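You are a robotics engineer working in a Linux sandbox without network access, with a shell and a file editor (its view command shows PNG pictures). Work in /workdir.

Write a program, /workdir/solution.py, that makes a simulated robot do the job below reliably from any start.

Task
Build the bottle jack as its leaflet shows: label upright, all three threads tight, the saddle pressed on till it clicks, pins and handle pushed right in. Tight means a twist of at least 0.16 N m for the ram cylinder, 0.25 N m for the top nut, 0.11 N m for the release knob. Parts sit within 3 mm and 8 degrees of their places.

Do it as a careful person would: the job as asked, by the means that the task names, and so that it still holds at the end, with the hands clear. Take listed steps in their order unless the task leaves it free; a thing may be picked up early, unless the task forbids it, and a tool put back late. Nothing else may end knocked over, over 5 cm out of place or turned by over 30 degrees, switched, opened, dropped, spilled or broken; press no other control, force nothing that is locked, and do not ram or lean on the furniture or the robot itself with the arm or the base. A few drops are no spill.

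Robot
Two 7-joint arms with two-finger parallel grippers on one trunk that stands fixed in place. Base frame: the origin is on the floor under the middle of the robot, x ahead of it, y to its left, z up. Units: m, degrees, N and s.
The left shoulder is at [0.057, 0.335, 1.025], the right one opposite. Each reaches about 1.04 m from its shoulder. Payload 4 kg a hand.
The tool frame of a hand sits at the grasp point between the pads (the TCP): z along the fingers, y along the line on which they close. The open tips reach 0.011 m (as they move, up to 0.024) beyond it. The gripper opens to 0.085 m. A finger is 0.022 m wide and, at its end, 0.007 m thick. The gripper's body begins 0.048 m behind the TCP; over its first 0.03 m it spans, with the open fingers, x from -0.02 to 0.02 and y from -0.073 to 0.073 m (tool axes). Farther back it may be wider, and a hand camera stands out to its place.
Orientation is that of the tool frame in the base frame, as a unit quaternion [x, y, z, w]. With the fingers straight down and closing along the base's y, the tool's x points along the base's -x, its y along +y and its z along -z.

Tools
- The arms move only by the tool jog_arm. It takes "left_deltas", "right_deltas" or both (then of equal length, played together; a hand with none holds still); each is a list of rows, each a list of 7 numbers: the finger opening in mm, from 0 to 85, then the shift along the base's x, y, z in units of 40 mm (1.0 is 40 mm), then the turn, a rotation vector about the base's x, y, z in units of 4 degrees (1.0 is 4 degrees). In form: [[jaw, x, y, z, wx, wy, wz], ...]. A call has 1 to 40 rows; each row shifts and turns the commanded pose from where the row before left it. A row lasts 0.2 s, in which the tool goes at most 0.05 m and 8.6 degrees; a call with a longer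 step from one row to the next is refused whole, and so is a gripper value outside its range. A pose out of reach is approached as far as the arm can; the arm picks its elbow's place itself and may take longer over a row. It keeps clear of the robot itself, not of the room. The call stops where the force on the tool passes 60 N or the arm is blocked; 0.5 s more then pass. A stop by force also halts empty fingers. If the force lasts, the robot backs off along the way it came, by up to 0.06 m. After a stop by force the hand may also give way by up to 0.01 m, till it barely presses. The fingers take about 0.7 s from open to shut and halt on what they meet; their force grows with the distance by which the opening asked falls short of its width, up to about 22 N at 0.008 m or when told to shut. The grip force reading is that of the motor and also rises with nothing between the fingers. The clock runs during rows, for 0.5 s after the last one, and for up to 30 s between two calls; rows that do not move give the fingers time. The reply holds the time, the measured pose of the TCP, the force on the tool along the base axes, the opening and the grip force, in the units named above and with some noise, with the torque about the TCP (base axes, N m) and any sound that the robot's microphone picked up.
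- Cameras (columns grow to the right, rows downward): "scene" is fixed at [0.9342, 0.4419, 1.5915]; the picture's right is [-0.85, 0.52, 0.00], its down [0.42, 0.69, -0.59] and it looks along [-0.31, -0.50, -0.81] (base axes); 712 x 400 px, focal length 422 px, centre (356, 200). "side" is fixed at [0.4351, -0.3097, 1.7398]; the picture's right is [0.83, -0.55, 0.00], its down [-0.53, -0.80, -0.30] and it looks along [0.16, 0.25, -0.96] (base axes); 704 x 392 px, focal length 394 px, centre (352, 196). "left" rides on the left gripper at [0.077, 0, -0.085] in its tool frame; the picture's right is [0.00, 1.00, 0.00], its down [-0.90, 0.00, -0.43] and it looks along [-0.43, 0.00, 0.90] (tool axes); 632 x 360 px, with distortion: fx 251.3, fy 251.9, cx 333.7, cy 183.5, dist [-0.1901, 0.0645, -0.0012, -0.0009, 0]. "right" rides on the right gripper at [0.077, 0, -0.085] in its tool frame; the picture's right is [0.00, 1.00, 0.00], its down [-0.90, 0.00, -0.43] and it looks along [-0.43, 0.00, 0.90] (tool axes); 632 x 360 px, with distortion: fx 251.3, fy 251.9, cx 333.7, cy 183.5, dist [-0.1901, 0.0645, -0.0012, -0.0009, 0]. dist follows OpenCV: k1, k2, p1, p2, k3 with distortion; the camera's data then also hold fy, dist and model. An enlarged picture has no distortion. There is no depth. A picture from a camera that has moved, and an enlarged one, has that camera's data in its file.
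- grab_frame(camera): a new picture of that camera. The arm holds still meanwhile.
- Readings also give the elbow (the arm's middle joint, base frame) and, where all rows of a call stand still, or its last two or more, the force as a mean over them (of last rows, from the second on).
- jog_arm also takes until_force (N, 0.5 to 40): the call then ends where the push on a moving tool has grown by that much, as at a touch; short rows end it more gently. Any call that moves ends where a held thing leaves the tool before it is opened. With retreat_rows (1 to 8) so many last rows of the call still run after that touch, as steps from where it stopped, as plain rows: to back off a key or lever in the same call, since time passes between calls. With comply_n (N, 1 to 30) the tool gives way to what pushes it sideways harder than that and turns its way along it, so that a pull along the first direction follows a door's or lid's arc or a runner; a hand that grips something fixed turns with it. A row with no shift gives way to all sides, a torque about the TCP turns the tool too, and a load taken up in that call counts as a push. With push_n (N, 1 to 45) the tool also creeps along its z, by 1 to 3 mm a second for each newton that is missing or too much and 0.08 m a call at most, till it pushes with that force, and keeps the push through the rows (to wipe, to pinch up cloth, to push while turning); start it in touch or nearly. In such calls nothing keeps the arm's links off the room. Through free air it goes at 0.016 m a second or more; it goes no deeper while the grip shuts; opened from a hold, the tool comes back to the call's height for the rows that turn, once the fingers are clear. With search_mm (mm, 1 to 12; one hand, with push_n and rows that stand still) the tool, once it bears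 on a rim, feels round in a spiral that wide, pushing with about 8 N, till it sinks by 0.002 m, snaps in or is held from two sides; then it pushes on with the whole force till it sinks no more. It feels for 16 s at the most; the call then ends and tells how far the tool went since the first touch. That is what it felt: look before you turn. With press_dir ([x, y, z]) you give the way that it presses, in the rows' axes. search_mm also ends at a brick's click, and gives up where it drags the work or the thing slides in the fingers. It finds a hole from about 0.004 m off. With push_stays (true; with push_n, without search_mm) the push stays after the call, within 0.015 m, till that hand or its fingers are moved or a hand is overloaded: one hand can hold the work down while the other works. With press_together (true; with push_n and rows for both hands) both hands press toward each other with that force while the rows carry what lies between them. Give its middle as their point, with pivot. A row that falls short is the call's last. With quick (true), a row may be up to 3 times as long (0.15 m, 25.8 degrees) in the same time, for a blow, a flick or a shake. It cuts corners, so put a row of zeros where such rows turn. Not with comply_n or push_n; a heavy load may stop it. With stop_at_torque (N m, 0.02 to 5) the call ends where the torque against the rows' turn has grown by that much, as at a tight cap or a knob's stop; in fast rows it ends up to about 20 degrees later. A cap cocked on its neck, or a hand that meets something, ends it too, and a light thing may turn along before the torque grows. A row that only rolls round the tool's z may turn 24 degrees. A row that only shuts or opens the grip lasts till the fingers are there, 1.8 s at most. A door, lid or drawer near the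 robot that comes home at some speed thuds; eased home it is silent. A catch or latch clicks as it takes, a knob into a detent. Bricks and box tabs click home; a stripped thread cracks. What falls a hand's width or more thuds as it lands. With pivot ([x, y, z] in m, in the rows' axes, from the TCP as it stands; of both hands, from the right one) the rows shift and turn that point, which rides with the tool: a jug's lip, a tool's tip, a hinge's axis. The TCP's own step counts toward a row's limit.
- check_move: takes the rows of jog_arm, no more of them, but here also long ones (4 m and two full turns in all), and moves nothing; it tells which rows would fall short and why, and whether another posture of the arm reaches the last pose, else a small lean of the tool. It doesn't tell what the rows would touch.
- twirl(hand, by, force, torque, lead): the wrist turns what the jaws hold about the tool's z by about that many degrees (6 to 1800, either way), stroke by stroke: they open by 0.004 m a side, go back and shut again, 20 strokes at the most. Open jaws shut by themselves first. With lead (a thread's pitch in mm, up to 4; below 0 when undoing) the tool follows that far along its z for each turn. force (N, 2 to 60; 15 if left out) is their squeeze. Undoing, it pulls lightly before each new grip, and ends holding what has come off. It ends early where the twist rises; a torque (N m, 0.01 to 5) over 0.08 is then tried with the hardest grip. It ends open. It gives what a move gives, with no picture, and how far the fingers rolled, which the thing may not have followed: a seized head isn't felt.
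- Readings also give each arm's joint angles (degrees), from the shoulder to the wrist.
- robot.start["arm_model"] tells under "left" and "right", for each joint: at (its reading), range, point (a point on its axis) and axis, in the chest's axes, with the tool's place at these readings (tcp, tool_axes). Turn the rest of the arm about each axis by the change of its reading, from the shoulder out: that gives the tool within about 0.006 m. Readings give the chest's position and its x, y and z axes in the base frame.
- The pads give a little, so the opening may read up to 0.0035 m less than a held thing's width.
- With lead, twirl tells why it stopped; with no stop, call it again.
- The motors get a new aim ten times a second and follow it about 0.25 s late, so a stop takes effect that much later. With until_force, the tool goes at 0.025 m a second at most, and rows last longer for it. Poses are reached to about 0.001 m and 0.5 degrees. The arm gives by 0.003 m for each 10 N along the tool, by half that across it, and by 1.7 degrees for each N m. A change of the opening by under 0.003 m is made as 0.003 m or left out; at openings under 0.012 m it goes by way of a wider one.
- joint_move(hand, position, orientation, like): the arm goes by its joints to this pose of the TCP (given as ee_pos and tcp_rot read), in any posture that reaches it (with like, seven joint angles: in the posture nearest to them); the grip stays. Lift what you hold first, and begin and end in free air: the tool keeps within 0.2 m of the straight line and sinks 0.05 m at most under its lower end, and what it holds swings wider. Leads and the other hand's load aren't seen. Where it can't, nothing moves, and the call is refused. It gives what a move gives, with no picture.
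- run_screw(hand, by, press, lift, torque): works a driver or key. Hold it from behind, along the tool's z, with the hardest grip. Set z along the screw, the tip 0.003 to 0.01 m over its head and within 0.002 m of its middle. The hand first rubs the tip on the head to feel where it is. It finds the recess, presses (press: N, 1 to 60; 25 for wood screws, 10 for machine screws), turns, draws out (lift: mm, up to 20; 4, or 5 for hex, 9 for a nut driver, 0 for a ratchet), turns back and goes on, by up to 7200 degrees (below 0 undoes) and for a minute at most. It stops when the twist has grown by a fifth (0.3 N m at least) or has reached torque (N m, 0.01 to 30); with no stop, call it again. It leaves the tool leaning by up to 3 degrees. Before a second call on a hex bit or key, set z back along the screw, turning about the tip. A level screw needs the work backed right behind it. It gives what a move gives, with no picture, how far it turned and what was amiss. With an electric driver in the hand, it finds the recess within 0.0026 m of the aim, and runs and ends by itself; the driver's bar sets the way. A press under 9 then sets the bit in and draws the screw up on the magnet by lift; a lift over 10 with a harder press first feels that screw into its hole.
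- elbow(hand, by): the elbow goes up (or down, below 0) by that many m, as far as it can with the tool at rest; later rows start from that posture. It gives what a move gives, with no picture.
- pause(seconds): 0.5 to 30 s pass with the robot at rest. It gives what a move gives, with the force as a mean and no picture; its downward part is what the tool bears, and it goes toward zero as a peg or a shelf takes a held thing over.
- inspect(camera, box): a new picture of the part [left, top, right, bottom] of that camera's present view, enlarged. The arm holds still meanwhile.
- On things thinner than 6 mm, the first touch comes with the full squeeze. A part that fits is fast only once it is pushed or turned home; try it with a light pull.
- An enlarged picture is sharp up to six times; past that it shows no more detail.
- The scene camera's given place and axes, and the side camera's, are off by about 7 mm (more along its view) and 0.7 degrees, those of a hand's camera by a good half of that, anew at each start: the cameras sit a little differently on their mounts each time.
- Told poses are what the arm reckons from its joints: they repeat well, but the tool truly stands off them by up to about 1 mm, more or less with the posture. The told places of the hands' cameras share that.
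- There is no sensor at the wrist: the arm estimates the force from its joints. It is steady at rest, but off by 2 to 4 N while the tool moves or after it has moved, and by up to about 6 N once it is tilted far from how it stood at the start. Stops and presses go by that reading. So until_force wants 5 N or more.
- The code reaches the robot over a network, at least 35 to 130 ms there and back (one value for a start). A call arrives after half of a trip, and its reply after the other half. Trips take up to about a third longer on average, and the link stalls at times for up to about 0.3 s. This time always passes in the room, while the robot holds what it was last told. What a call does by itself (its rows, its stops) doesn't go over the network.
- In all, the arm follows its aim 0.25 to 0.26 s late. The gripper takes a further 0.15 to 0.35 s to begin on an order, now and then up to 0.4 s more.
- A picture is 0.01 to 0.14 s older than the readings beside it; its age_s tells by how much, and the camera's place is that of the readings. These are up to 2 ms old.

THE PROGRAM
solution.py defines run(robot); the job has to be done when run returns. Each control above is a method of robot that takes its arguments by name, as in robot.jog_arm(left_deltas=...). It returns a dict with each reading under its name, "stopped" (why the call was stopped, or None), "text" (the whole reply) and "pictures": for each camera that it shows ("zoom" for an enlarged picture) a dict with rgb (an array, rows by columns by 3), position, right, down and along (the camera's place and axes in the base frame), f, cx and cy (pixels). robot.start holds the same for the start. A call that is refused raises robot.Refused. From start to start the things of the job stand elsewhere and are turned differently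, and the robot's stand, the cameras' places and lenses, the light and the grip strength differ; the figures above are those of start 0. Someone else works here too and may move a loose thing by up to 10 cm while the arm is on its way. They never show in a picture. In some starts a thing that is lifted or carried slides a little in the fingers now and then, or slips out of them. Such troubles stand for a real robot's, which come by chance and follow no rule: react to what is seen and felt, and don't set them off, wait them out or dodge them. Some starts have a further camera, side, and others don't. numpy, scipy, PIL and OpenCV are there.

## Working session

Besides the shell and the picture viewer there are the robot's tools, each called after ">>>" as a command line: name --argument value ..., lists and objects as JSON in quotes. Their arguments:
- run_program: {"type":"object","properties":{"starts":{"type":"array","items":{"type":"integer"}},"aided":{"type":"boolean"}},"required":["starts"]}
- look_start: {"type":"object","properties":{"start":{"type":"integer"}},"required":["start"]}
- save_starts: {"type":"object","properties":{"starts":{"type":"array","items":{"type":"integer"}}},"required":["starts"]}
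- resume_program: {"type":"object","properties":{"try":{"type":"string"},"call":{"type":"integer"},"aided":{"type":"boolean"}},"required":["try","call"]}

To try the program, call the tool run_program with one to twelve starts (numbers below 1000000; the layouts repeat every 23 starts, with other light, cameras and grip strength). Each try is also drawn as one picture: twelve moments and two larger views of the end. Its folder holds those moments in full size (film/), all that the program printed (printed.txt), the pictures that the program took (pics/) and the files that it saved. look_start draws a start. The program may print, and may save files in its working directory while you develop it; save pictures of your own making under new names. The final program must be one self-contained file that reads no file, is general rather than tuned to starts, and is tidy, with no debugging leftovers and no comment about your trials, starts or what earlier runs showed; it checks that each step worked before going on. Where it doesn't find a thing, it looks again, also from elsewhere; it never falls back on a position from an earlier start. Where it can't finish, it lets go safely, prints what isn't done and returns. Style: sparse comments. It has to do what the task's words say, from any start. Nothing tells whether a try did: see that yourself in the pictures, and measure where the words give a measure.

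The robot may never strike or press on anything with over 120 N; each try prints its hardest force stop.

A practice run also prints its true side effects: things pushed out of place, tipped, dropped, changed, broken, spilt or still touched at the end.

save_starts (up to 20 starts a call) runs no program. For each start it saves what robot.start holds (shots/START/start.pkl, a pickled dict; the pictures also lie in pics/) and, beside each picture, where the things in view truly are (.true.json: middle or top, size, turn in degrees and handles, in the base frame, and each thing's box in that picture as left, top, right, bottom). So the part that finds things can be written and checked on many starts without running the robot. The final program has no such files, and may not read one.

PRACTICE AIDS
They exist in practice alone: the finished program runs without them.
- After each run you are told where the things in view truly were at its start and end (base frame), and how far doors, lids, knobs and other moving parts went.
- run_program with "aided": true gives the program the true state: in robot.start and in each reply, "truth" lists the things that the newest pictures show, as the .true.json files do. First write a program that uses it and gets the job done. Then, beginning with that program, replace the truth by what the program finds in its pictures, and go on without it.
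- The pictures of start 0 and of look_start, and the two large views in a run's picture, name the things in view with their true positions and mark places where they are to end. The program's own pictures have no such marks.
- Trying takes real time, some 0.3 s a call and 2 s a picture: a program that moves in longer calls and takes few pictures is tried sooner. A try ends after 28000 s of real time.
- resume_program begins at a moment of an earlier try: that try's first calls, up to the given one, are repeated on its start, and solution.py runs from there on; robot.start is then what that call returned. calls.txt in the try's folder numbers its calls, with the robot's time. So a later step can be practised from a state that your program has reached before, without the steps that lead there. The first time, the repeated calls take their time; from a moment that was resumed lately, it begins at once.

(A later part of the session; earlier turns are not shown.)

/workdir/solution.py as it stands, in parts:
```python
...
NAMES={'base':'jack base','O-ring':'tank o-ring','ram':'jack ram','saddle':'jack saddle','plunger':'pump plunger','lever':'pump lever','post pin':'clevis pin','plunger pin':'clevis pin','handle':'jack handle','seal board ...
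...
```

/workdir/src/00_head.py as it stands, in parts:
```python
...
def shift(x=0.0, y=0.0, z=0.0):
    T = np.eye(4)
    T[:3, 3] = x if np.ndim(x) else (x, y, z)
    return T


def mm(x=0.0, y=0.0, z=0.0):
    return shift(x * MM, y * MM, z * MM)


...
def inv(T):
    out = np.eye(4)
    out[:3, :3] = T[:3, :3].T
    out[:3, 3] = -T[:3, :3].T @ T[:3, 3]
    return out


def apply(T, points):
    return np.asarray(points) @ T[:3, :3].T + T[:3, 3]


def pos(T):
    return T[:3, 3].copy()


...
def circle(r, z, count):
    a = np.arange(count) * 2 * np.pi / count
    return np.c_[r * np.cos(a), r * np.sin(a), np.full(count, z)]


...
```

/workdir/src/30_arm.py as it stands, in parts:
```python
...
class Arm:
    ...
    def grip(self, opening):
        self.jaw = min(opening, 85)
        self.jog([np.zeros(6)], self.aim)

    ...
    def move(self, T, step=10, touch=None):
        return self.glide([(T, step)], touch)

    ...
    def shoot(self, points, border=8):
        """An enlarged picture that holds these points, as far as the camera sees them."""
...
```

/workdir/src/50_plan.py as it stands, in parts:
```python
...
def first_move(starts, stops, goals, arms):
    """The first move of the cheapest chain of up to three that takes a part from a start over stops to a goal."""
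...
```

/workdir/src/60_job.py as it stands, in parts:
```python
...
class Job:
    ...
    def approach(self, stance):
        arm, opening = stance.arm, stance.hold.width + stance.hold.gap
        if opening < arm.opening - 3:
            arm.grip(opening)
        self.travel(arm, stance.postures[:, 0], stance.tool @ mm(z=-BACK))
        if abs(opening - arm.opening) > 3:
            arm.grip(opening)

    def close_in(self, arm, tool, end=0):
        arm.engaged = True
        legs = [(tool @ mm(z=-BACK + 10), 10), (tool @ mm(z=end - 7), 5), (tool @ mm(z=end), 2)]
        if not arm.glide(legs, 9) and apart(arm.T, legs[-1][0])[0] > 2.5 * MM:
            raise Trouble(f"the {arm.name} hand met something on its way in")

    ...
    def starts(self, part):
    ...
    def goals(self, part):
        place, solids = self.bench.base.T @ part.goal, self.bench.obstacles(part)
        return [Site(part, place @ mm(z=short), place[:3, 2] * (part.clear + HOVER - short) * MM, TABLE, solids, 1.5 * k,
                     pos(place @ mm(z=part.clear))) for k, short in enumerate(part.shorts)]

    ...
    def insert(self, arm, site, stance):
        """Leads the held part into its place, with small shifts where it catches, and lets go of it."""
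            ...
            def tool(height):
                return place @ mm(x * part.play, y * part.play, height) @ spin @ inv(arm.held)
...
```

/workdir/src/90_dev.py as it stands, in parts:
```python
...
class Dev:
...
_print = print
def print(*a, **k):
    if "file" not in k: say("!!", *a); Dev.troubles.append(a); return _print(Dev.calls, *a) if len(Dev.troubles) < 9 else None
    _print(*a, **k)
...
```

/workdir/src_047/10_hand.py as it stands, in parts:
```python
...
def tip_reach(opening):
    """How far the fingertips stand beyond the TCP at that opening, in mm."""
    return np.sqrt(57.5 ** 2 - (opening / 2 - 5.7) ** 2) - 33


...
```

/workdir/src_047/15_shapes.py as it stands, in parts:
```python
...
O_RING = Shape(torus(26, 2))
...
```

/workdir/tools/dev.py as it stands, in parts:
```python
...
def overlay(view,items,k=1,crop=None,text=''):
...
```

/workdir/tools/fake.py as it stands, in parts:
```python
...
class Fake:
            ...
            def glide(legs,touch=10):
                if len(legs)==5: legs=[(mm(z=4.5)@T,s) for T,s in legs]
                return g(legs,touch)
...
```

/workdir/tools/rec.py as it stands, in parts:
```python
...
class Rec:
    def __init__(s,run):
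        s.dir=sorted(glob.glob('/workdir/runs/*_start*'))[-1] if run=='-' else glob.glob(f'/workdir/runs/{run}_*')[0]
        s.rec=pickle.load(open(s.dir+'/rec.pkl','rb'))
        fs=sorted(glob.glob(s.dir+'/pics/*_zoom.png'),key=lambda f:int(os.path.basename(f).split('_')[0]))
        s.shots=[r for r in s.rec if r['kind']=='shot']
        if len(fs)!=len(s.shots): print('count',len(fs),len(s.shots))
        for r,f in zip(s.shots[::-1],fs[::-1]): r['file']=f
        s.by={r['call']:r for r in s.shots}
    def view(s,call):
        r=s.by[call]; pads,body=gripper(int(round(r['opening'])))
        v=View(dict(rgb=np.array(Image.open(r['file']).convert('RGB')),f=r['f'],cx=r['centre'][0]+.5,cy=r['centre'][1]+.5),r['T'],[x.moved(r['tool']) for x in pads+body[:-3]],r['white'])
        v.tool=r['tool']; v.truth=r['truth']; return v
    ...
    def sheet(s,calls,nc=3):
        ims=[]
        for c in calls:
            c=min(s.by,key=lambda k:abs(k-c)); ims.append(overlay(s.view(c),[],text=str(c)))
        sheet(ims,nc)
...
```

>>> run_program --starts '[4,8,11]' --aided true

```text
start 4: the program ran to its end; ended at 347 s after 235 calls; force stops 0; side effects: none; picture: runs/048_start4/film.png
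truly, at the start (base frame, m): tank o-ring middle [0.453, 0.137, 0.769], turned -78.0 degrees; oil tank middle [0.712, 0.039, 0.79], turned 175.0 degrees; jack ram middle [0.53, 0.253, 0.82], turned -78.0 degrees; wiper ring middle [0.444, 0.232, 0.769], turned -78.0 degrees; pump plunger middle [0.646, -0.254, 0.786], turned -96.0 degrees; pump lever middle [0.581, -0.282, 0.771], turned -96.0 degrees; clevis pin middle [0.524, -0.246, 0.775], turned -96.0 degrees; clevis pin middle [0.519, -0.304, 0.775], turned -96.0 degrees; jack handle middle [0.595, -0.38, 0.778], turned -6.0 degrees; ram cylinder middle [0.404, -0.051, 0.756], turned -177.0 degrees; top nut middle [0.4, 0.038, 0.753], turned -19.0 degrees; jack saddle middle [0.705, -0.261, 0.758], turned -96.0 degrees; release knob middle [0.685, -0.128, 0.753], turned 163.0 degrees; jack parts board middle [0.533, 0.2, 0.755], turned -78.0 degrees; jack base middle [0.589, -0.04, 0.788], turned -90.0 degrees; paste tin middle [0.559, 0.426, 0.749], turned -90.0 degrees
truly, at the end (base frame, m): tank o-ring middle [0.449, 0.136, 0.77], turned -77.0 degrees; oil tank middle [0.712, 0.039, 0.79], turned 175.0 degrees; jack ram middle [0.528, 0.254, 0.82], turned -78.0 degrees; wiper ring middle [0.571, 0.035, 0.754], turned -63.0 degrees; pump plunger middle [0.646, -0.254, 0.786], turned -96.0 degrees; pump lever middle [0.581, -0.282, 0.771], turned -96.0 degrees; clevis pin middle [0.524, -0.246, 0.775], turned -96.0 degrees; clevis pin middle [0.519, -0.304, 0.775], turned -96.0 degrees; jack handle middle [0.595, -0.38, 0.778], turned -6.0 degrees; ram cylinder middle [0.404, -0.051, 0.756], turned -177.0 degrees; top nut middle [0.4, 0.038, 0.753], turned -19.0 degrees; jack saddle middle [0.705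, -0.261, 0.758], turned -96.0 degrees; release knob middle [0.685, -0.128, 0.753], turned 163.0 degrees; jack parts board middle [0.53, 0.201, 0.755], turned -78.0 degrees; o-ring carton middle [0.459, 0.426, 0.75], turned -4.0 degrees; paste tin middle [0.559, 0.426, 0.749], turned -90.0 degrees
O-ring {54.2: 'x', 54.7: ' 55.6LOST', 55.2: ''}
wiper ring {31.7: 'x 31.6xx', 32.2: 'xx 32.8 32.8LOST', 32.7: 'xx 32.8'}
done 0 calls 235 clock 347 real 291

start 8: the program ran to its end; ended at 254 s after 187 calls; force stops 0; side effects: none; picture: runs/048_start8/film.png
truly, at the start (base frame, m): tank o-ring middle [0.465, 0.191, 0.769], turned -96.0 degrees; oil tank middle [0.696, -0.006, 0.79], turned -179.0 degrees; jack ram middle [0.575, 0.276, 0.82], turned -96.0 degrees; wiper ring middle [0.487, 0.284, 0.769], turned -96.0 degrees; pump plunger middle [0.6, -0.177, 0.786], turned -88.0 degrees; pump lever middle [0.407, -0.05, 0.753], turned -65.0 degrees; clevis pin middle [0.479, -0.185, 0.775], turned -88.0 degrees; clevis pin middle [0.481, -0.243, 0.775], turned -88.0 degrees; jack handle middle [0.566, -0.309, 0.778], turned 2.0 degrees; ram cylinder middle [0.647, 0.382, 0.756], turned -12.0 degrees; top nut middle [0.557, 0.185, 0.771], turned -96.0 degrees; jack saddle middle [0.623, -0.107, 0.75], turned -88.0 degrees; release knob middle [0.68, -0.077, 0.753], turned -46.0 degrees; jack parts board middle [0.564, -0.244, 0.759], turned -88.0 degrees; jack base middle [0.589, 0.01, 0.788], turned -90.0 degrees; paste tin middle [0.559, 0.476, 0.749], turned -90.0 degrees
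truly, at the end (base frame, m): tank o-ring middle [0.464, 0.19, 0.769], turned -93.0 degrees; oil tank middle [0.696, -0.006, 0.79], turned -179.0 degrees; jack ram middle [0.575, 0.276, 0.82], turned -96.0 degrees; wiper ring middle [0.6, 0.043, 0.768], turned -68.0 degrees; pump plunger middle [0.6, -0.177, 0.786], turned -88.0 degrees; pump lever middle [0.407, -0.05, 0.753], turned -65.0 degrees; clevis pin middle [0.479, -0.185, 0.775], turned -88.0 degrees; clevis pin middle [0.481, -0.243, 0.775], turned -88.0 degrees; jack handle middle [0.566, -0.309, 0.778], turned 2.0 degrees; ram cylinder middle [0.647, 0.382, 0.756], turned -12.0 degrees; top nut middle [0.557, 0.185, 0.771], turned -96.0 degrees; jack saddle middle [0.623, -0.107, 0.75], turned -88.0 degrees; release knob middle [0.68, -0.077, 0.753], turned -46.0 degrees; jack parts board middle [0.561, 0.225, 0.755], turned -96.0 degrees; o-ring carton middle [0.459, 0.476, 0.75], turned -4.0 degrees; paste tin middle [0.559, 0.476, 0.749], turned -90.0 degrees
O-ring {54.2: ' 54.3 (the left arm stopped (left hand): the held thing left the tool; the commanded pose is now the measured one)', 54.7: 'x', 55.2: 'x'}
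wiper ring {31.7: 'x 32.1LOST', 32.2: ' 32.7', 32.7: ' 32.7'}
done 0 calls 187 clock 254 real 220

start 11: the program ran to its end; ended at 413 s after 255 calls; force stops 0; side effects: none; picture: runs/048_start11/film.png
truly, at the start (base frame, m): tank o-ring middle [0.487, 0.054, 0.769], turned -93.0 degrees; oil tank middle [0.657, 0.282, 0.79], turned -170.0 degrees; jack ram middle [0.592, 0.146, 0.82], turned -93.0 degrees; wiper ring middle [0.505, 0.148, 0.769], turned -93.0 degrees; pump plunger middle [0.611, -0.296, 0.786], turned -85.0 degrees; pump lever middle [0.553, -0.336, 0.771], turned -85.0 degrees; clevis pin middle [0.491, -0.311, 0.775], turned -85.0 degrees; clevis pin middle [0.496, -0.369, 0.775], turned -85.0 degrees; jack handle middle [0.586, -0.429, 0.778], turned 5.0 degrees; ram cylinder middle [0.762, -0.132, 0.756], turned 113.0 degrees; top nut middle [0.478, -0.072, 0.753], turned -84.0 degrees; jack saddle middle [0.671, -0.29, 0.758], turned -85.0 degrees; release knob middle [0.438, -0.184, 0.753], turned 152.0 degrees; jack parts board middle [0.582, 0.094, 0.755], turned -93.0 degrees; jack parts board middle [0.58, -0.365, 0.759], turned -85.0 degrees; jack base middle [0.639, -0.09, 0.788], turned -90.0 degrees
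truly, at the end (base frame, m): tank o-ring middle [0.486, 0.053, 0.769], turned -92.0 degrees; oil tank middle [0.657, 0.282, 0.79], turned -170.0 degrees; jack ram middle [0.592, 0.146, 0.82], turned -93.0 degrees; wiper ring middle [0.495, 0.139, 0.767], turned -91.0 degrees; pump plunger middle [0.611, -0.296, 0.786], turned -85.0 degrees; pump lever middle [0.553, -0.336, 0.771], turned -85.0 degrees; clevis pin middle [0.491, -0.311, 0.775], turned -85.0 degrees; clevis pin middle [0.496, -0.369, 0.775], turned -85.0 degrees; jack handle middle [0.586, -0.429, 0.778], turned 5.0 degrees; ram cylinder middle [0.762, -0.132, 0.756], turned 113.0 degrees; top nut middle [0.478, -0.072, 0.753], turned -84.0 degrees; jack saddle middle [0.671, -0.29, 0.758], turned -85.0 degrees; release knob middle [0.438, -0.184, 0.753], turned 152.0 degrees; jack parts board middle [0.581, 0.094, 0.755], turned -93.0 degrees; o-ring carton middle [0.509, 0.376, 0.75], turned -4.0 degrees; jack base middle [0.639, -0.09, 0.788], turned -90.0 degrees
truly, parts that move: seal kit box left front ear turns from 90 (shut) to 0 (open) degrees: -0 at the start, -0 to -0 on the way, -0 at the end; seal kit box inner wall turns from 90 (shut) to 0 (open) degrees: -0 at the start, -0 to -0 on the way, -0 at the end
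O-ring {54.2: ' 54.5', 54.7: ' 55.7LOST', 55.2: ''}
wiper ring {31.7: ' 33.1x (the right arm stopped (right hand): the held thing left the tool; the commanded pose is now the measured one)', 32.2: 'x 32.9', 32.7: 'x 32.9'}
done 0 calls 255 clock 413 real 330
```

```bash
cd /workdir && for s in 4 8 11; do echo == $s; grep -aE "squeeze|load |left the|spot " runs/048_start$s/log.txt | sed -E 's/ +/ /g; s/F \[[^]]*\]//; s/the commanded.*//' | cut -c1-125 | head -${N:-26}; done
```

```text
== 4
 73 76 spot O-ring s0.95/0.95x1 moved [ 0.7 -0.2 -0. ] e[-0.8 -0.4 0.4] y-78 t0
 75 80 squeeze [(54.2, 56.0, 3.6)]  off [ 0.3 -0.3 0.1]
 77 82 load O-ring False s0.03/0.17x14 slid [0. 0. 0.] [0. 0. 0.] e[ 0.1 -0.6 28.7] y-77 t0
 80 85 spot O-ring s0.87/0.87x1 moved [-0.6 -0. -0.1] e[-0.4 -0.5 0.3] y-77 t0
 82 89 squeeze [(54.7, 56.0, 1.7)]  off [-0.2 -0.5 0.3]
 84 91 load O-ring True s0.86/0.86x1 slid [0.2 0. 1. ] [ 0.1 -0.1 -0. ] e[-0.5 -0. 0.5] y-77 t0
 91 101 load O-ring False s0.04/0.35x14 slid [0. 0. 0.] [0. 0. 0.] e[-0.1 2.5 26.2] y-76 t4
 99 116 spot wiper ring s0.88/0.88x1 moved [ 1.4 0.4 -0. ] e[0.3 0.3 0.4] y-78 t0
 101 120 squeeze [(31.7, 33.2, 4.5)]  off [ 0.3 -0.3 0.3]
 103 122 load wiper ring False s0.02/0.16x14 slid [0. 0. 0.] [0. 0. 0.] e[-0.5 0.8 29.2] y-77 t0
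 109 132 spot wiper ring s0.9/0.9x1 moved [ 0.4 -0.6 -0.1] e[-0.2 -0.3 0.4] y-77 t0
 111 137 squeeze [(32.2, 32.8, 1.9)]  off [0.1 0.4 0. ]
 113 139 load wiper ring False s0.03/0.2x14 slid [0. 0. 0.] [0. 0. 0.] e[ 0.2 -0.5 29.3] y-76 t0
 116 142 spot wiper ring s0.9/0.9x1 moved [-0.2 0.5 -0. ] e[-0.5 0.2 0.3] y-76 t0
 118 146 squeeze [(32.7, 33.2, 0.0)]  off [-0.1 -0.1 0.1]
 120 148 load wiper ring False s0.04/0.2x14 slid [0. 0. 0.] [0. 0. 0.] e[ 1.2 -0.3 29.2] y-75 t0
 128 164 spot wiper ring s0.88/0.88x1 moved [-0.5 -0. 0. ] e[-0. 0.2 0.4] y-75 t0
 130 168 squeeze [(31.7, 32.8, 4.2)]  off [-0.2 -0. -0.3]
 132 170 load wiper ring True s0.27/0.89x2 slid [-3.2 -0. 9.8] [ 0. -4.5 0. ] e[ 2.3 -2.6 -4.5] y-75 t0
 151 215 load wiper ring True s0.89/0.89x1 slid [-0. -0. 0.1] [ 0. -0. 0.] e[ 1.6 -2. -4.8] y-76 t0
 157 224 spot wiper ring s0.75/0.75x1 moved [-1.6 1.8 0.2] e[-0.1 0. 0.5] y-76 t2
 159 228 squeeze [(32.2, 32.8, 1.2)]  off [-0.3 0.2 0.7]
 161 230 load wiper ring False s0.03/0.15x14 slid [0. 0. 0.] [0. 0. 0.] e[ 0.3 1.2 28.4] y-82 t0
 170 248 spot wiper ring s0.9/0.9x1 moved [-0.3 -1.3 0. ] e[-0.3 -0.3 0.6] y-82 t0
 172 252 squeeze [(32.7, 33.2, 2.0)]  off [0.2 0.2 0.5]
 174 254 load wiper ring False s0.03/0.18x14 slid [0. 0. 0.] [0. 0. 0.] e[ 0.5 0.8 29. ] y-78 t0
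== 8
 80 95 spot O-ring s0.89/0.89x1 moved [ 1.2 0. -0.3] e[-0.4 -0.3 0.2] y-96 t0
 82 99 squeeze [(54.2, 56.1, 5.3)]  off [ 0.2 -0.1 0.2]
 83 101 jog_arm stopped in row 7 (left hand): the held thing left the tool; 
 85 102 load O-ring True s0.08/0.52x14 slid [ 0.1 -0.1 16.6] [-0. 7.4 -0. ] e[ 0.8 -0.2 1. ] y-97 t0
 92 117 load O-ring True s0.33/0.61x14 slid [-1.1 -0.2 12.2] [ 0. -2.7 0.1] e[-1.4 0.6 -0.8] y-97 t0
 97 124 spot O-ring s0.88/0.88x1 moved [ 1.1 0.2 -0.4] e[ 0.5 -0.1 0.1] y-97 t0
 99 128 squeeze [(54.7, 56.1, 2.2)]  off [ 0.1 -0.3 0.8]
 101 130 load O-ring False s0.04/0.15x14 slid [0. 0. 0.] [0. 0. 0.] e[-0.7 -0.4 28.2] y-97 t0
 104 132 spot O-ring s0.88/0.88x1 moved [ 0.1 0.1 -0.1] e[-0.4 0. -0. ] y-97 t0
 106 136 squeeze [(55.2, 56.1, 1.9)]  off [-0.2 0.2 -0.1]
 108 138 load O-ring False s0.04/0.15x14 slid [0. 0. 0.] [0. 0. 0.] e[ 0. 0.5 29. ] y-97 t0
 115 150 spot O-ring s0.9/0.9x1 moved [-0.6 1. -0.2] e[-0. 1. -0.2] y-97 t0
 117 154 squeeze [(54.2, 56.4, 5.0)]  off [-0.4 0.1 0.4]
 118 154 jog_arm stopped in row 3 (left hand): the held thing left the tool; 
 120 156 load O-ring True s0.43/0.9x2 slid [ 0.1 -0. 3.7] [0.1 0.4 0. ] e[-0.3 1.1 0.2] y-97 t0
 121 158 joint_move stopped (left hand): the held thing left the tool; 
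 131 177 spot wiper ring s0.86/0.86x1 moved [ 0.7 -0.2 -0.1] e[-0.4 -0.7 0.5] y-96 t0
 133 181 squeeze [(31.7, 33.3, 4.9)]  off [ 0.1 -0.2 -0.1]
 135 183 load wiper ring False s0.05/0.16x14 slid [0. 0. 0.] [0. 0. 0.] e[-1.3 -1.3 29.4] y-96 t0
 138 187 spot wiper ring s0.87/0.87x1 moved [ 0.4 -0.2 -0.1] e[-1. -0.9 0.4] y-96 t0
 140 191 squeeze [(32.2, 32.7, 1.0)]  off [ 0.5 0.1 -0.1]
 142 193 load wiper ring True s0.43/0.76x2 slid [-0.8 -0. 5. ] [ 0.3 -0.9 -0. ] e[-1. -0.4 -0.4] y-96 t1
 151 205 load wiper ring True s0.79/0.79x2 slid [-0. 0. 0.] [ 0.1 -0. 0. ] e[ 0. -0. -0.7] y-96 t1
 156 212 spot wiper ring s0.88/0.88x1 moved [-0.4 -0.4 -0.1] e[-0.8 -0.1 0.4] y-96 t0
 158 215 squeeze [(32.7, 32.7, 0.1)]  off [-0.1 0.3 0.4]
 160 218 load wiper ring True s0.76/0.8x2 slid [-0.7 0. 2. ] [-0. -1.2 0. ] e[-0.9 0.6 -1.3] y-96 t0
== 11
 83 79 spot O-ring s0.92/0.92x1 moved [ 0.4 -0.1 -0. ] e[0.1 0.3 0.2] y-93 t0
 85 83 squeeze [(54.2, 55.9, 4.0)]  off [-0.3 0.1 -0.2]
 86 85 jog_arm stopped in row 7 (right hand): the held thing left the tool; 
 88 86 load O-ring True s0.06/0.87x2 slid [ 0.1 0.1 19.5] [ 0.1 0.1 -0. ] e[-1. 0.4 -0.1] y-93 t0
 99 107 load O-ring True s0.39/0.89x2 slid [-0.1 0.5 9. ] [-0.2 0.1 -0. ] e[-0.7 0.2 -0. ] y-93 t0
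 106 116 spot O-ring s0.91/0.91x1 moved [ 0.2 0.1 -0.1] e[-1.1 0.5 0.1] y-93 t0
 108 120 squeeze [(54.7, 55.9, 2.1)]  off [-0. -0. 0.3]
 110 122 load O-ring True s0.23/0.84x2 slid [-0.9 0. 5.9] [ 0.1 -1.1 0. ] e[ 0.8 0.9 -1.6] y-93 t0
 119 141 load O-ring False s0.07/0.34x14 slid [0. 0. 0.] [0. 0. 0.] e[ 1. 1.9 21.8] y-93 t0
 127 156 spot wiper ring s0.83/0.83x1 moved [ 1.2 0.5 -0.1] e[-0.3 1. 0.1] y-93 t0
 129 160 squeeze [(31.7, 33.1, 14.9)]  off [ 0.2 -0.3 0.5]
 130 161 jog_arm stopped in row 4 (right hand): the held thing left the tool; 
 132 163 load wiper ring True s0.49/0.84x2 slid [-0.8 -0. 4.7] [-0. 0.5 0. ] e[ 0.4 0.9 -0.6] y-93 t0
 143 189 load wiper ring True s0.05/0.84x2 slid [ 0.1 0.2 21.9] [-0. 2.4 -0. ] e[0.2 0.9 0.8] y-93 t2
 150 198 spot wiper ring s0.79/0.79x1 moved [-0.7 -1.1 -0.2] e[-0.3 0.3 0. ] y-93 t2
 152 202 squeeze [(32.2, 33.1, 2.1)]  off [0.5 0.1 0.2]
 154 205 load wiper ring False s0.04/0.14x14 slid [0. 0. 0.] [0. 0. 0.] e[ 0.2 0.9 28.7] y-93 t2
 167 234 spot wiper ring s0.78/0.78x1 moved [ 0.3 -0.7 0.2] e[ 0. -0.4 0.2] y-93 t2
 169 238 squeeze [(32.7, 33.1, 2.0)]  off [ 0.5 -0.3 -0. ]
 171 240 load wiper ring False s0.05/0.16x14 slid [0. 0. 0.] [0. 0. 0.] e[-0.1 -0.7 29.3] y-93 t3
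 182 264 spot wiper ring s0.73/0.73x1 moved [ 0.2 -0.1 0.1] e[ 0.2 -0.5 0.3] y-93 t3
 184 268 squeeze [(31.7, 33.1, 15.0)]  off [-0.5 -0.3 0.4]
 185 270 jog_arm stopped in row 8 (right hand): the held thing left the tool; 
 187 272 load wiper ring False s0.02/0.2x14 slid [0. 0. 0.] [0. 0. 0.] e[ 0.2 0. 29.2] y-93 t3
 190 274 spot wiper ring s0.82/0.82x1 moved [-0.7 0. 0.1] e[-0.5 -0.5 0.4] y-93 t3
 192 279 squeeze [(32.2, 33.1, 2.0)]  off [-0.1 0.1 -0. ]
```

```bash
cd /workdir && export OMP_NUM_THREADS=1 OPENBLAS_NUM_THREADS=1 && sed -i "s|glob.glob(f'/workdir/runs/{run}_\*')\[0\]|glob.glob(f'/workdir/runs/{run}*')[0]|" tools/rec.py && cat > /tmp/a.py <<'EOF'
import sys; sys.path.insert(0,'/workdir/tools')
from rec import *
ims=[]
for run,calls in (('048_start8',(80,120,142,160)),('048_start4',(84,151))):
    R=Rec(run)
    for c in calls: ims.append(overlay(R.view(c),[],text=f'{run} {c} open {R.by[c]["opening"]:.1f}'))
sheet(ims)
EOF
python3 /tmp/a.py
```

```text
(no output)
```

View /tmp/m.png

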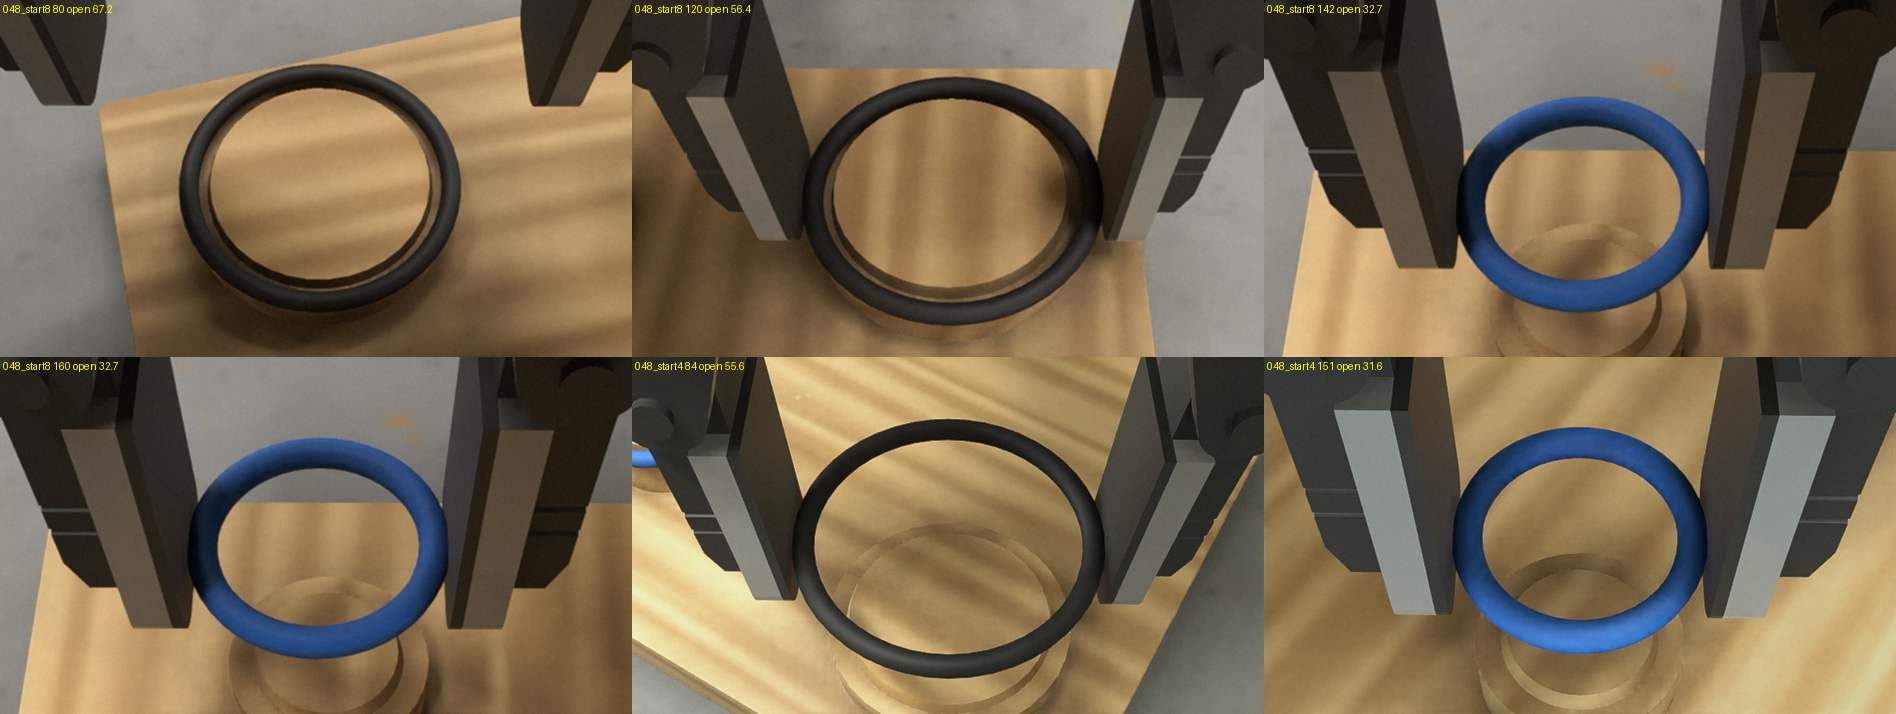

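```bash
cd /workdir && for d in runs/02[0-9]* runs/03* runs/04[0-4]*; do if grep -qi "wiper ring" $d/printed.txt 2>/dev/null; then echo "== $d"; grep -i "wiper ring" $d/printed.txt | sed -E 's/T\[[^]]*\]//; s/; the commanded[^]]*//; s/\| .*//' | head -14 | cut -c1-170; fi; done | head -70; python3 - <<'EOF'
import json
for t in json.load(open('/workdir/shots/4/pics/000_scene.true.json'))['things']: print(t['name'],t['size'],end='; ')
EOF
```

```text
== runs/027_start14
grip t613.4 [542.6 254.  783.9] y-0.1 F[0.3 1.  0.3]  o33.3 g2.3  wiper ring [0.542, 0.254, 0.769] y-90 t0
up t615.0 [542.2 254.3 799. ] y-0.1 F[ 1.3  1.5 -0.1]  o32.8 g0.7  wiper ring [0.542, 0.254, 0.782] y-90 t0
squeeze t616.4 [542.2 254.2 799. ] y-0.1 F[ 1.4  1.5 -0.1]  o28.8 g0.1  wiper ring [0.542, 0.254, 0.769] y-90 t0
up t618.1 [542.7 254.6 844.3] y-0.1 F[-0.6  1.4  0.8]  o28.8 g0.0  wiper ring [0.542, 0.254, 0.769] y-90 t0
grip t622.9 [542.7 253.9 783.1] y0.5 F[0.7 0.1 1.3]  o33.3 g1.1  wiper ring [0.542, 0.254, 0.769] y-90 t0
up t624.5 [542.5 253.9 799.1] y0.5 F[-0.8  0.1 -0.1]  o32.8 g0.1  wiper ring [0.542, 0.254, 0.782] y-90 t0
squeeze t625.9 [542.4 254.  798.1] y0.5 F[-1.2  0.2  1. ]  o28.8 g0.0  wiper ring [0.542, 0.254, 0.769] y-90 t0
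up t627.6 [543.  253.9 844.2] y0.5 F[-0.4  0.3 -0.7]  o28.8 g0.0  wiper ring [0.542, 0.254, 0.769] y-90 t0
grip t632.1 [541.9 252.8 783.9] y-0.3 F[0.  0.6 2. ]  o33.3 g1.0  wiper ring [0.541, 0.253, 0.769] y-91 t0
up t633.6 [542.3 254.1 799. ] y-0.3 F[-0.3 -0.5 -0.1]  o33.3 g0.8  wiper ring [0.542, 0.254, 0.783] y-91 t1
squeeze t635.3 [542.3 253.8 798.8] y-0.3 F[ 0.1  0.8 -1.3]  o29.1 g0.0  wiper ring [0.542, 0.253, 0.769] y-91 t0
up t637.1 [542.2 253.9 844.3] y-0.3 F[ 0.2  0.1 -1.3]  o29.1 g0.0  wiper ring [0.542, 0.253, 0.769] y-91 t0
over t641.3 [597.7  -3.8 935.7] y-0.3 F[0.7 0.3 0.2]  o29.1 g0.2  wiper ring [0.542, 0.253, 0.769] y-91 t0
== runs/032_start14
10 t657.2 [600.1  -5.9 940.5] y-0.1 F[-0.3 -0.7  0. ]  o9.5 g0.2 ['stopped in row 14 (right hand): the force on the tool changed by as much as was asked] jack ram [0.598,
20 t661.9 [599.8  -6.  939.4] y-0.2 F[-0.3  0.1 -0.9]  o9.5 g0.1 ['heard: snap', 'stopped in row 15 (right hand): the force on the tool changed by as much as was asked] j
30 t666.6 [600.   -5.1 939.1] y-0.3 F[-2.7 -1.8 26.5]  o9.5 g0.2  jack ram [0.599, -0.006, 0.83] y-91 t0 
40 t671.8 [600.2  -5.6 939.2] y-0.3 F[-1.3 -0.3  2.4]  o9.5 g0.0 ['stopped in row 16 (right hand): the force on the tool changed by as much as was asked] jack ram [0.599,
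tank o-ring [0.058, 0.058, 0.006]; oil tank [0.056, 0.056, 0.1]; jack ram [0.024, 0.024, 0.149]; wiper ring [0.035, 0.035, 0.006]; pump plunger [0.02, 0.014, 0.08]; pump lever [0.096, 0.021, 0.025]; clevis pin [0.016, 0.04, 0.016]; clevis pin [0.016, 0.04, 0.016]; jack handle [0.19, 0.02, 0.02]; ram cylinder [0.032, 0.032, 0.118]; top nut [0.057, 0.057, 0.026]; jack saddle [0.036, 0.036, 0.02]; release knob [0.026, 0.026, 0.027]; jack parts board [0.176, 0.26, 0.03]; jack base [0.142, 0.1, 0.096]; paste tin [0.048, 0.046, 0.019]; 
```

```bash
cd /workdir && ls runs/048_start8/*.pkl | head -4; cat > exp/r2.py <<'EOF'
def tr(part):
    ts = [t for t in Dev.now if t["name"] == NAMES[part.name]]
    return ts and (ts[0]["centre"], ts[0]["size"], ts[0]["tilt"])
def snap(arm, part, tag, T=None):
    T = arm.T @ mm(z=17) if T is None else T
    arm.shoot(apply(T, circle(0.032 if part.shape is O_RING else 0.022, 0, 12)), 14)
    _print(Dev.calls, tag, f"o{arm.opening:.1f} g{arm.squeeze} z{arm.T[2,3]*1000:.1f}", arm.force, tr(part), arm.stop[:60])
def EXPERIMENT(job):
    b = job.bench; part = b.things["O-ring"]
    m = first_move(job.starts(part), [], job.goals(part), job.arms); arm, st = m.pick.arm, m.pick
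    job.approach(st); b.spot(arm, part); tool = part.T @ inv(m.start.T) @ st.tool
    job.close_in(arm, tool)
    for ask in (52, 46, 0): arm.grip(ask); snap(arm, part, f"seat {ask}")
    for k in range(6):
        arm.grip(64); arm.move(tool, 2); arm.grip(55.4); o = arm.opening, arm.squeeze
        arm.move(mm(z=8) @ tool, 1); snap(arm, part, f"lift {o}")
        if tr(part)[0][2] > 0.773: break
    spot = np.r_[pos(tool)[:2] + (-0.085, -0.02), tool[2, 3] + 0.008]
    over = shift(spot - pos(tool)) @ tool
    arm.move(over, 4); snap(arm, part, "over")
    arm.glide([(mm(z=-26) @ over, 4), (mm(z=-32) @ over, 1)], 6); arm.grip(64); snap(arm, part, "down")
    low = arm.T
    for ask in (58, 55, 52, 49, 46, 40, 30, 20, 0): arm.grip(ask); arm.move(mm(z=tip_reach(arm.opening) - tip_reach(55)) @ low, 1); snap(arm, part, f"flat {ask}")
    arm.move(mm(z=20) @ arm.aim, 2); snap(arm, part, "up")
EOF
f=$(ls runs/048_start8/state_*.pkl | sort -t_ -k3 -n | head -3); echo $f; grep -a -m3 "survey\|spot" runs/048_start8/log.txt | cut -c1-100
```

```text
runs/048_start8/rec.pkl
runs/048_start8/state_14.pkl
runs/048_start8/state_14.pkl
  68    36 survey 60s missing []
  80    95  spot O-ring s0.89/0.89x1 moved [ 1.2  0.  -0.3] e[-0.4 -0.3  0.2] y-96 t0
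  97   124  spot O-ring s0.88/0.88x1 moved [ 1.1  0.2 -0.4] e[ 0.5 -0.1  0.1] y-97 t0
```

```bash
cd /workdir && ls && wc -l src/*.py && cat exp/r2.py && cat tools/mk.sh
```

```text
__pycache__
exp
lib0.py
pics
runs
shots
solution.py
src
src_047
start0
tools
   328 src/00_head.py
    70 src/10_hand.py
    38 src/15_shapes.py
   207 src/20_vision.py
   234 src/30_arm.py
   169 src/40_parts.py
   234 src/45_bench.py
   177 src/50_plan.py
   425 src/60_job.py
   145 src/90_dev.py
  2027 total
def tr(part):
    ts = [t for t in Dev.now if t["name"] == NAMES[part.name]]
    return ts and (ts[0]["centre"], ts[0]["size"], ts[0]["tilt"])
def snap(arm, part, tag, T=None):
    T = arm.T @ mm(z=17) if T is None else T
    arm.shoot(apply(T, circle(0.032 if part.shape is O_RING else 0.022, 0, 12)), 14)
    _print(Dev.calls, tag, f"o{arm.opening:.1f} g{arm.squeeze} z{arm.T[2,3]*1000:.1f}", arm.force, tr(part), arm.stop[:60])
def EXPERIMENT(job):
    b = job.bench; part = b.things["O-ring"]
    m = first_move(job.starts(part), [], job.goals(part), job.arms); arm, st = m.pick.arm, m.pick
    job.approach(st); b.spot(arm, part); tool = part.T @ inv(m.start.T) @ st.tool
    job.close_in(arm, tool)
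    for ask in (52, 46, 0): arm.grip(ask); snap(arm, part, f"seat {ask}")
    for k in range(6):
        arm.grip(64); arm.move(tool, 2); arm.grip(55.4); o = arm.opening, arm.squeeze
        arm.move(mm(z=8) @ tool, 1); snap(arm, part, f"lift {o}")
        if tr(part)[0][2] > 0.773: break
    spot = np.r_[pos(tool)[:2] + (-0.085, -0.02), tool[2, 3] + 0.008]
    over = shift(spot - pos(tool)) @ tool
    arm.move(over, 4); snap(arm, part, "over")
    arm.glide([(mm(z=-26) @ over, 4), (mm(z=-32) @ over, 1)], 6); arm.grip(64); snap(arm, part, "down")
    low = arm.T
    for ask in (58, 55, 52, 49, 46, 40, 30, 20, 0): arm.grip(ask); arm.move(mm(z=tip_reach(arm.opening) - tip_reach(55)) @ low, 1); snap(arm, part, f"flat {ask}")
    arm.move(mm(z=20) @ arm.aim, 2); snap(arm, part, "up")
# usage: mk.sh [state.pkl|-] [experiment.py]
cd /workdir; (cat src/[0-8]*.py; head -1 tools/truthmap.py; cat src/90_dev.py
if [ -n "$1" ] && [ "$1" != "-" ]; then echo "RESUME = '$(base64 -w0 $1)'"; fi
if [ -n "$2" ]; then cat $2; fi) > solution.py; python3 -m py_compile solution.py && wc -l solution.py
```

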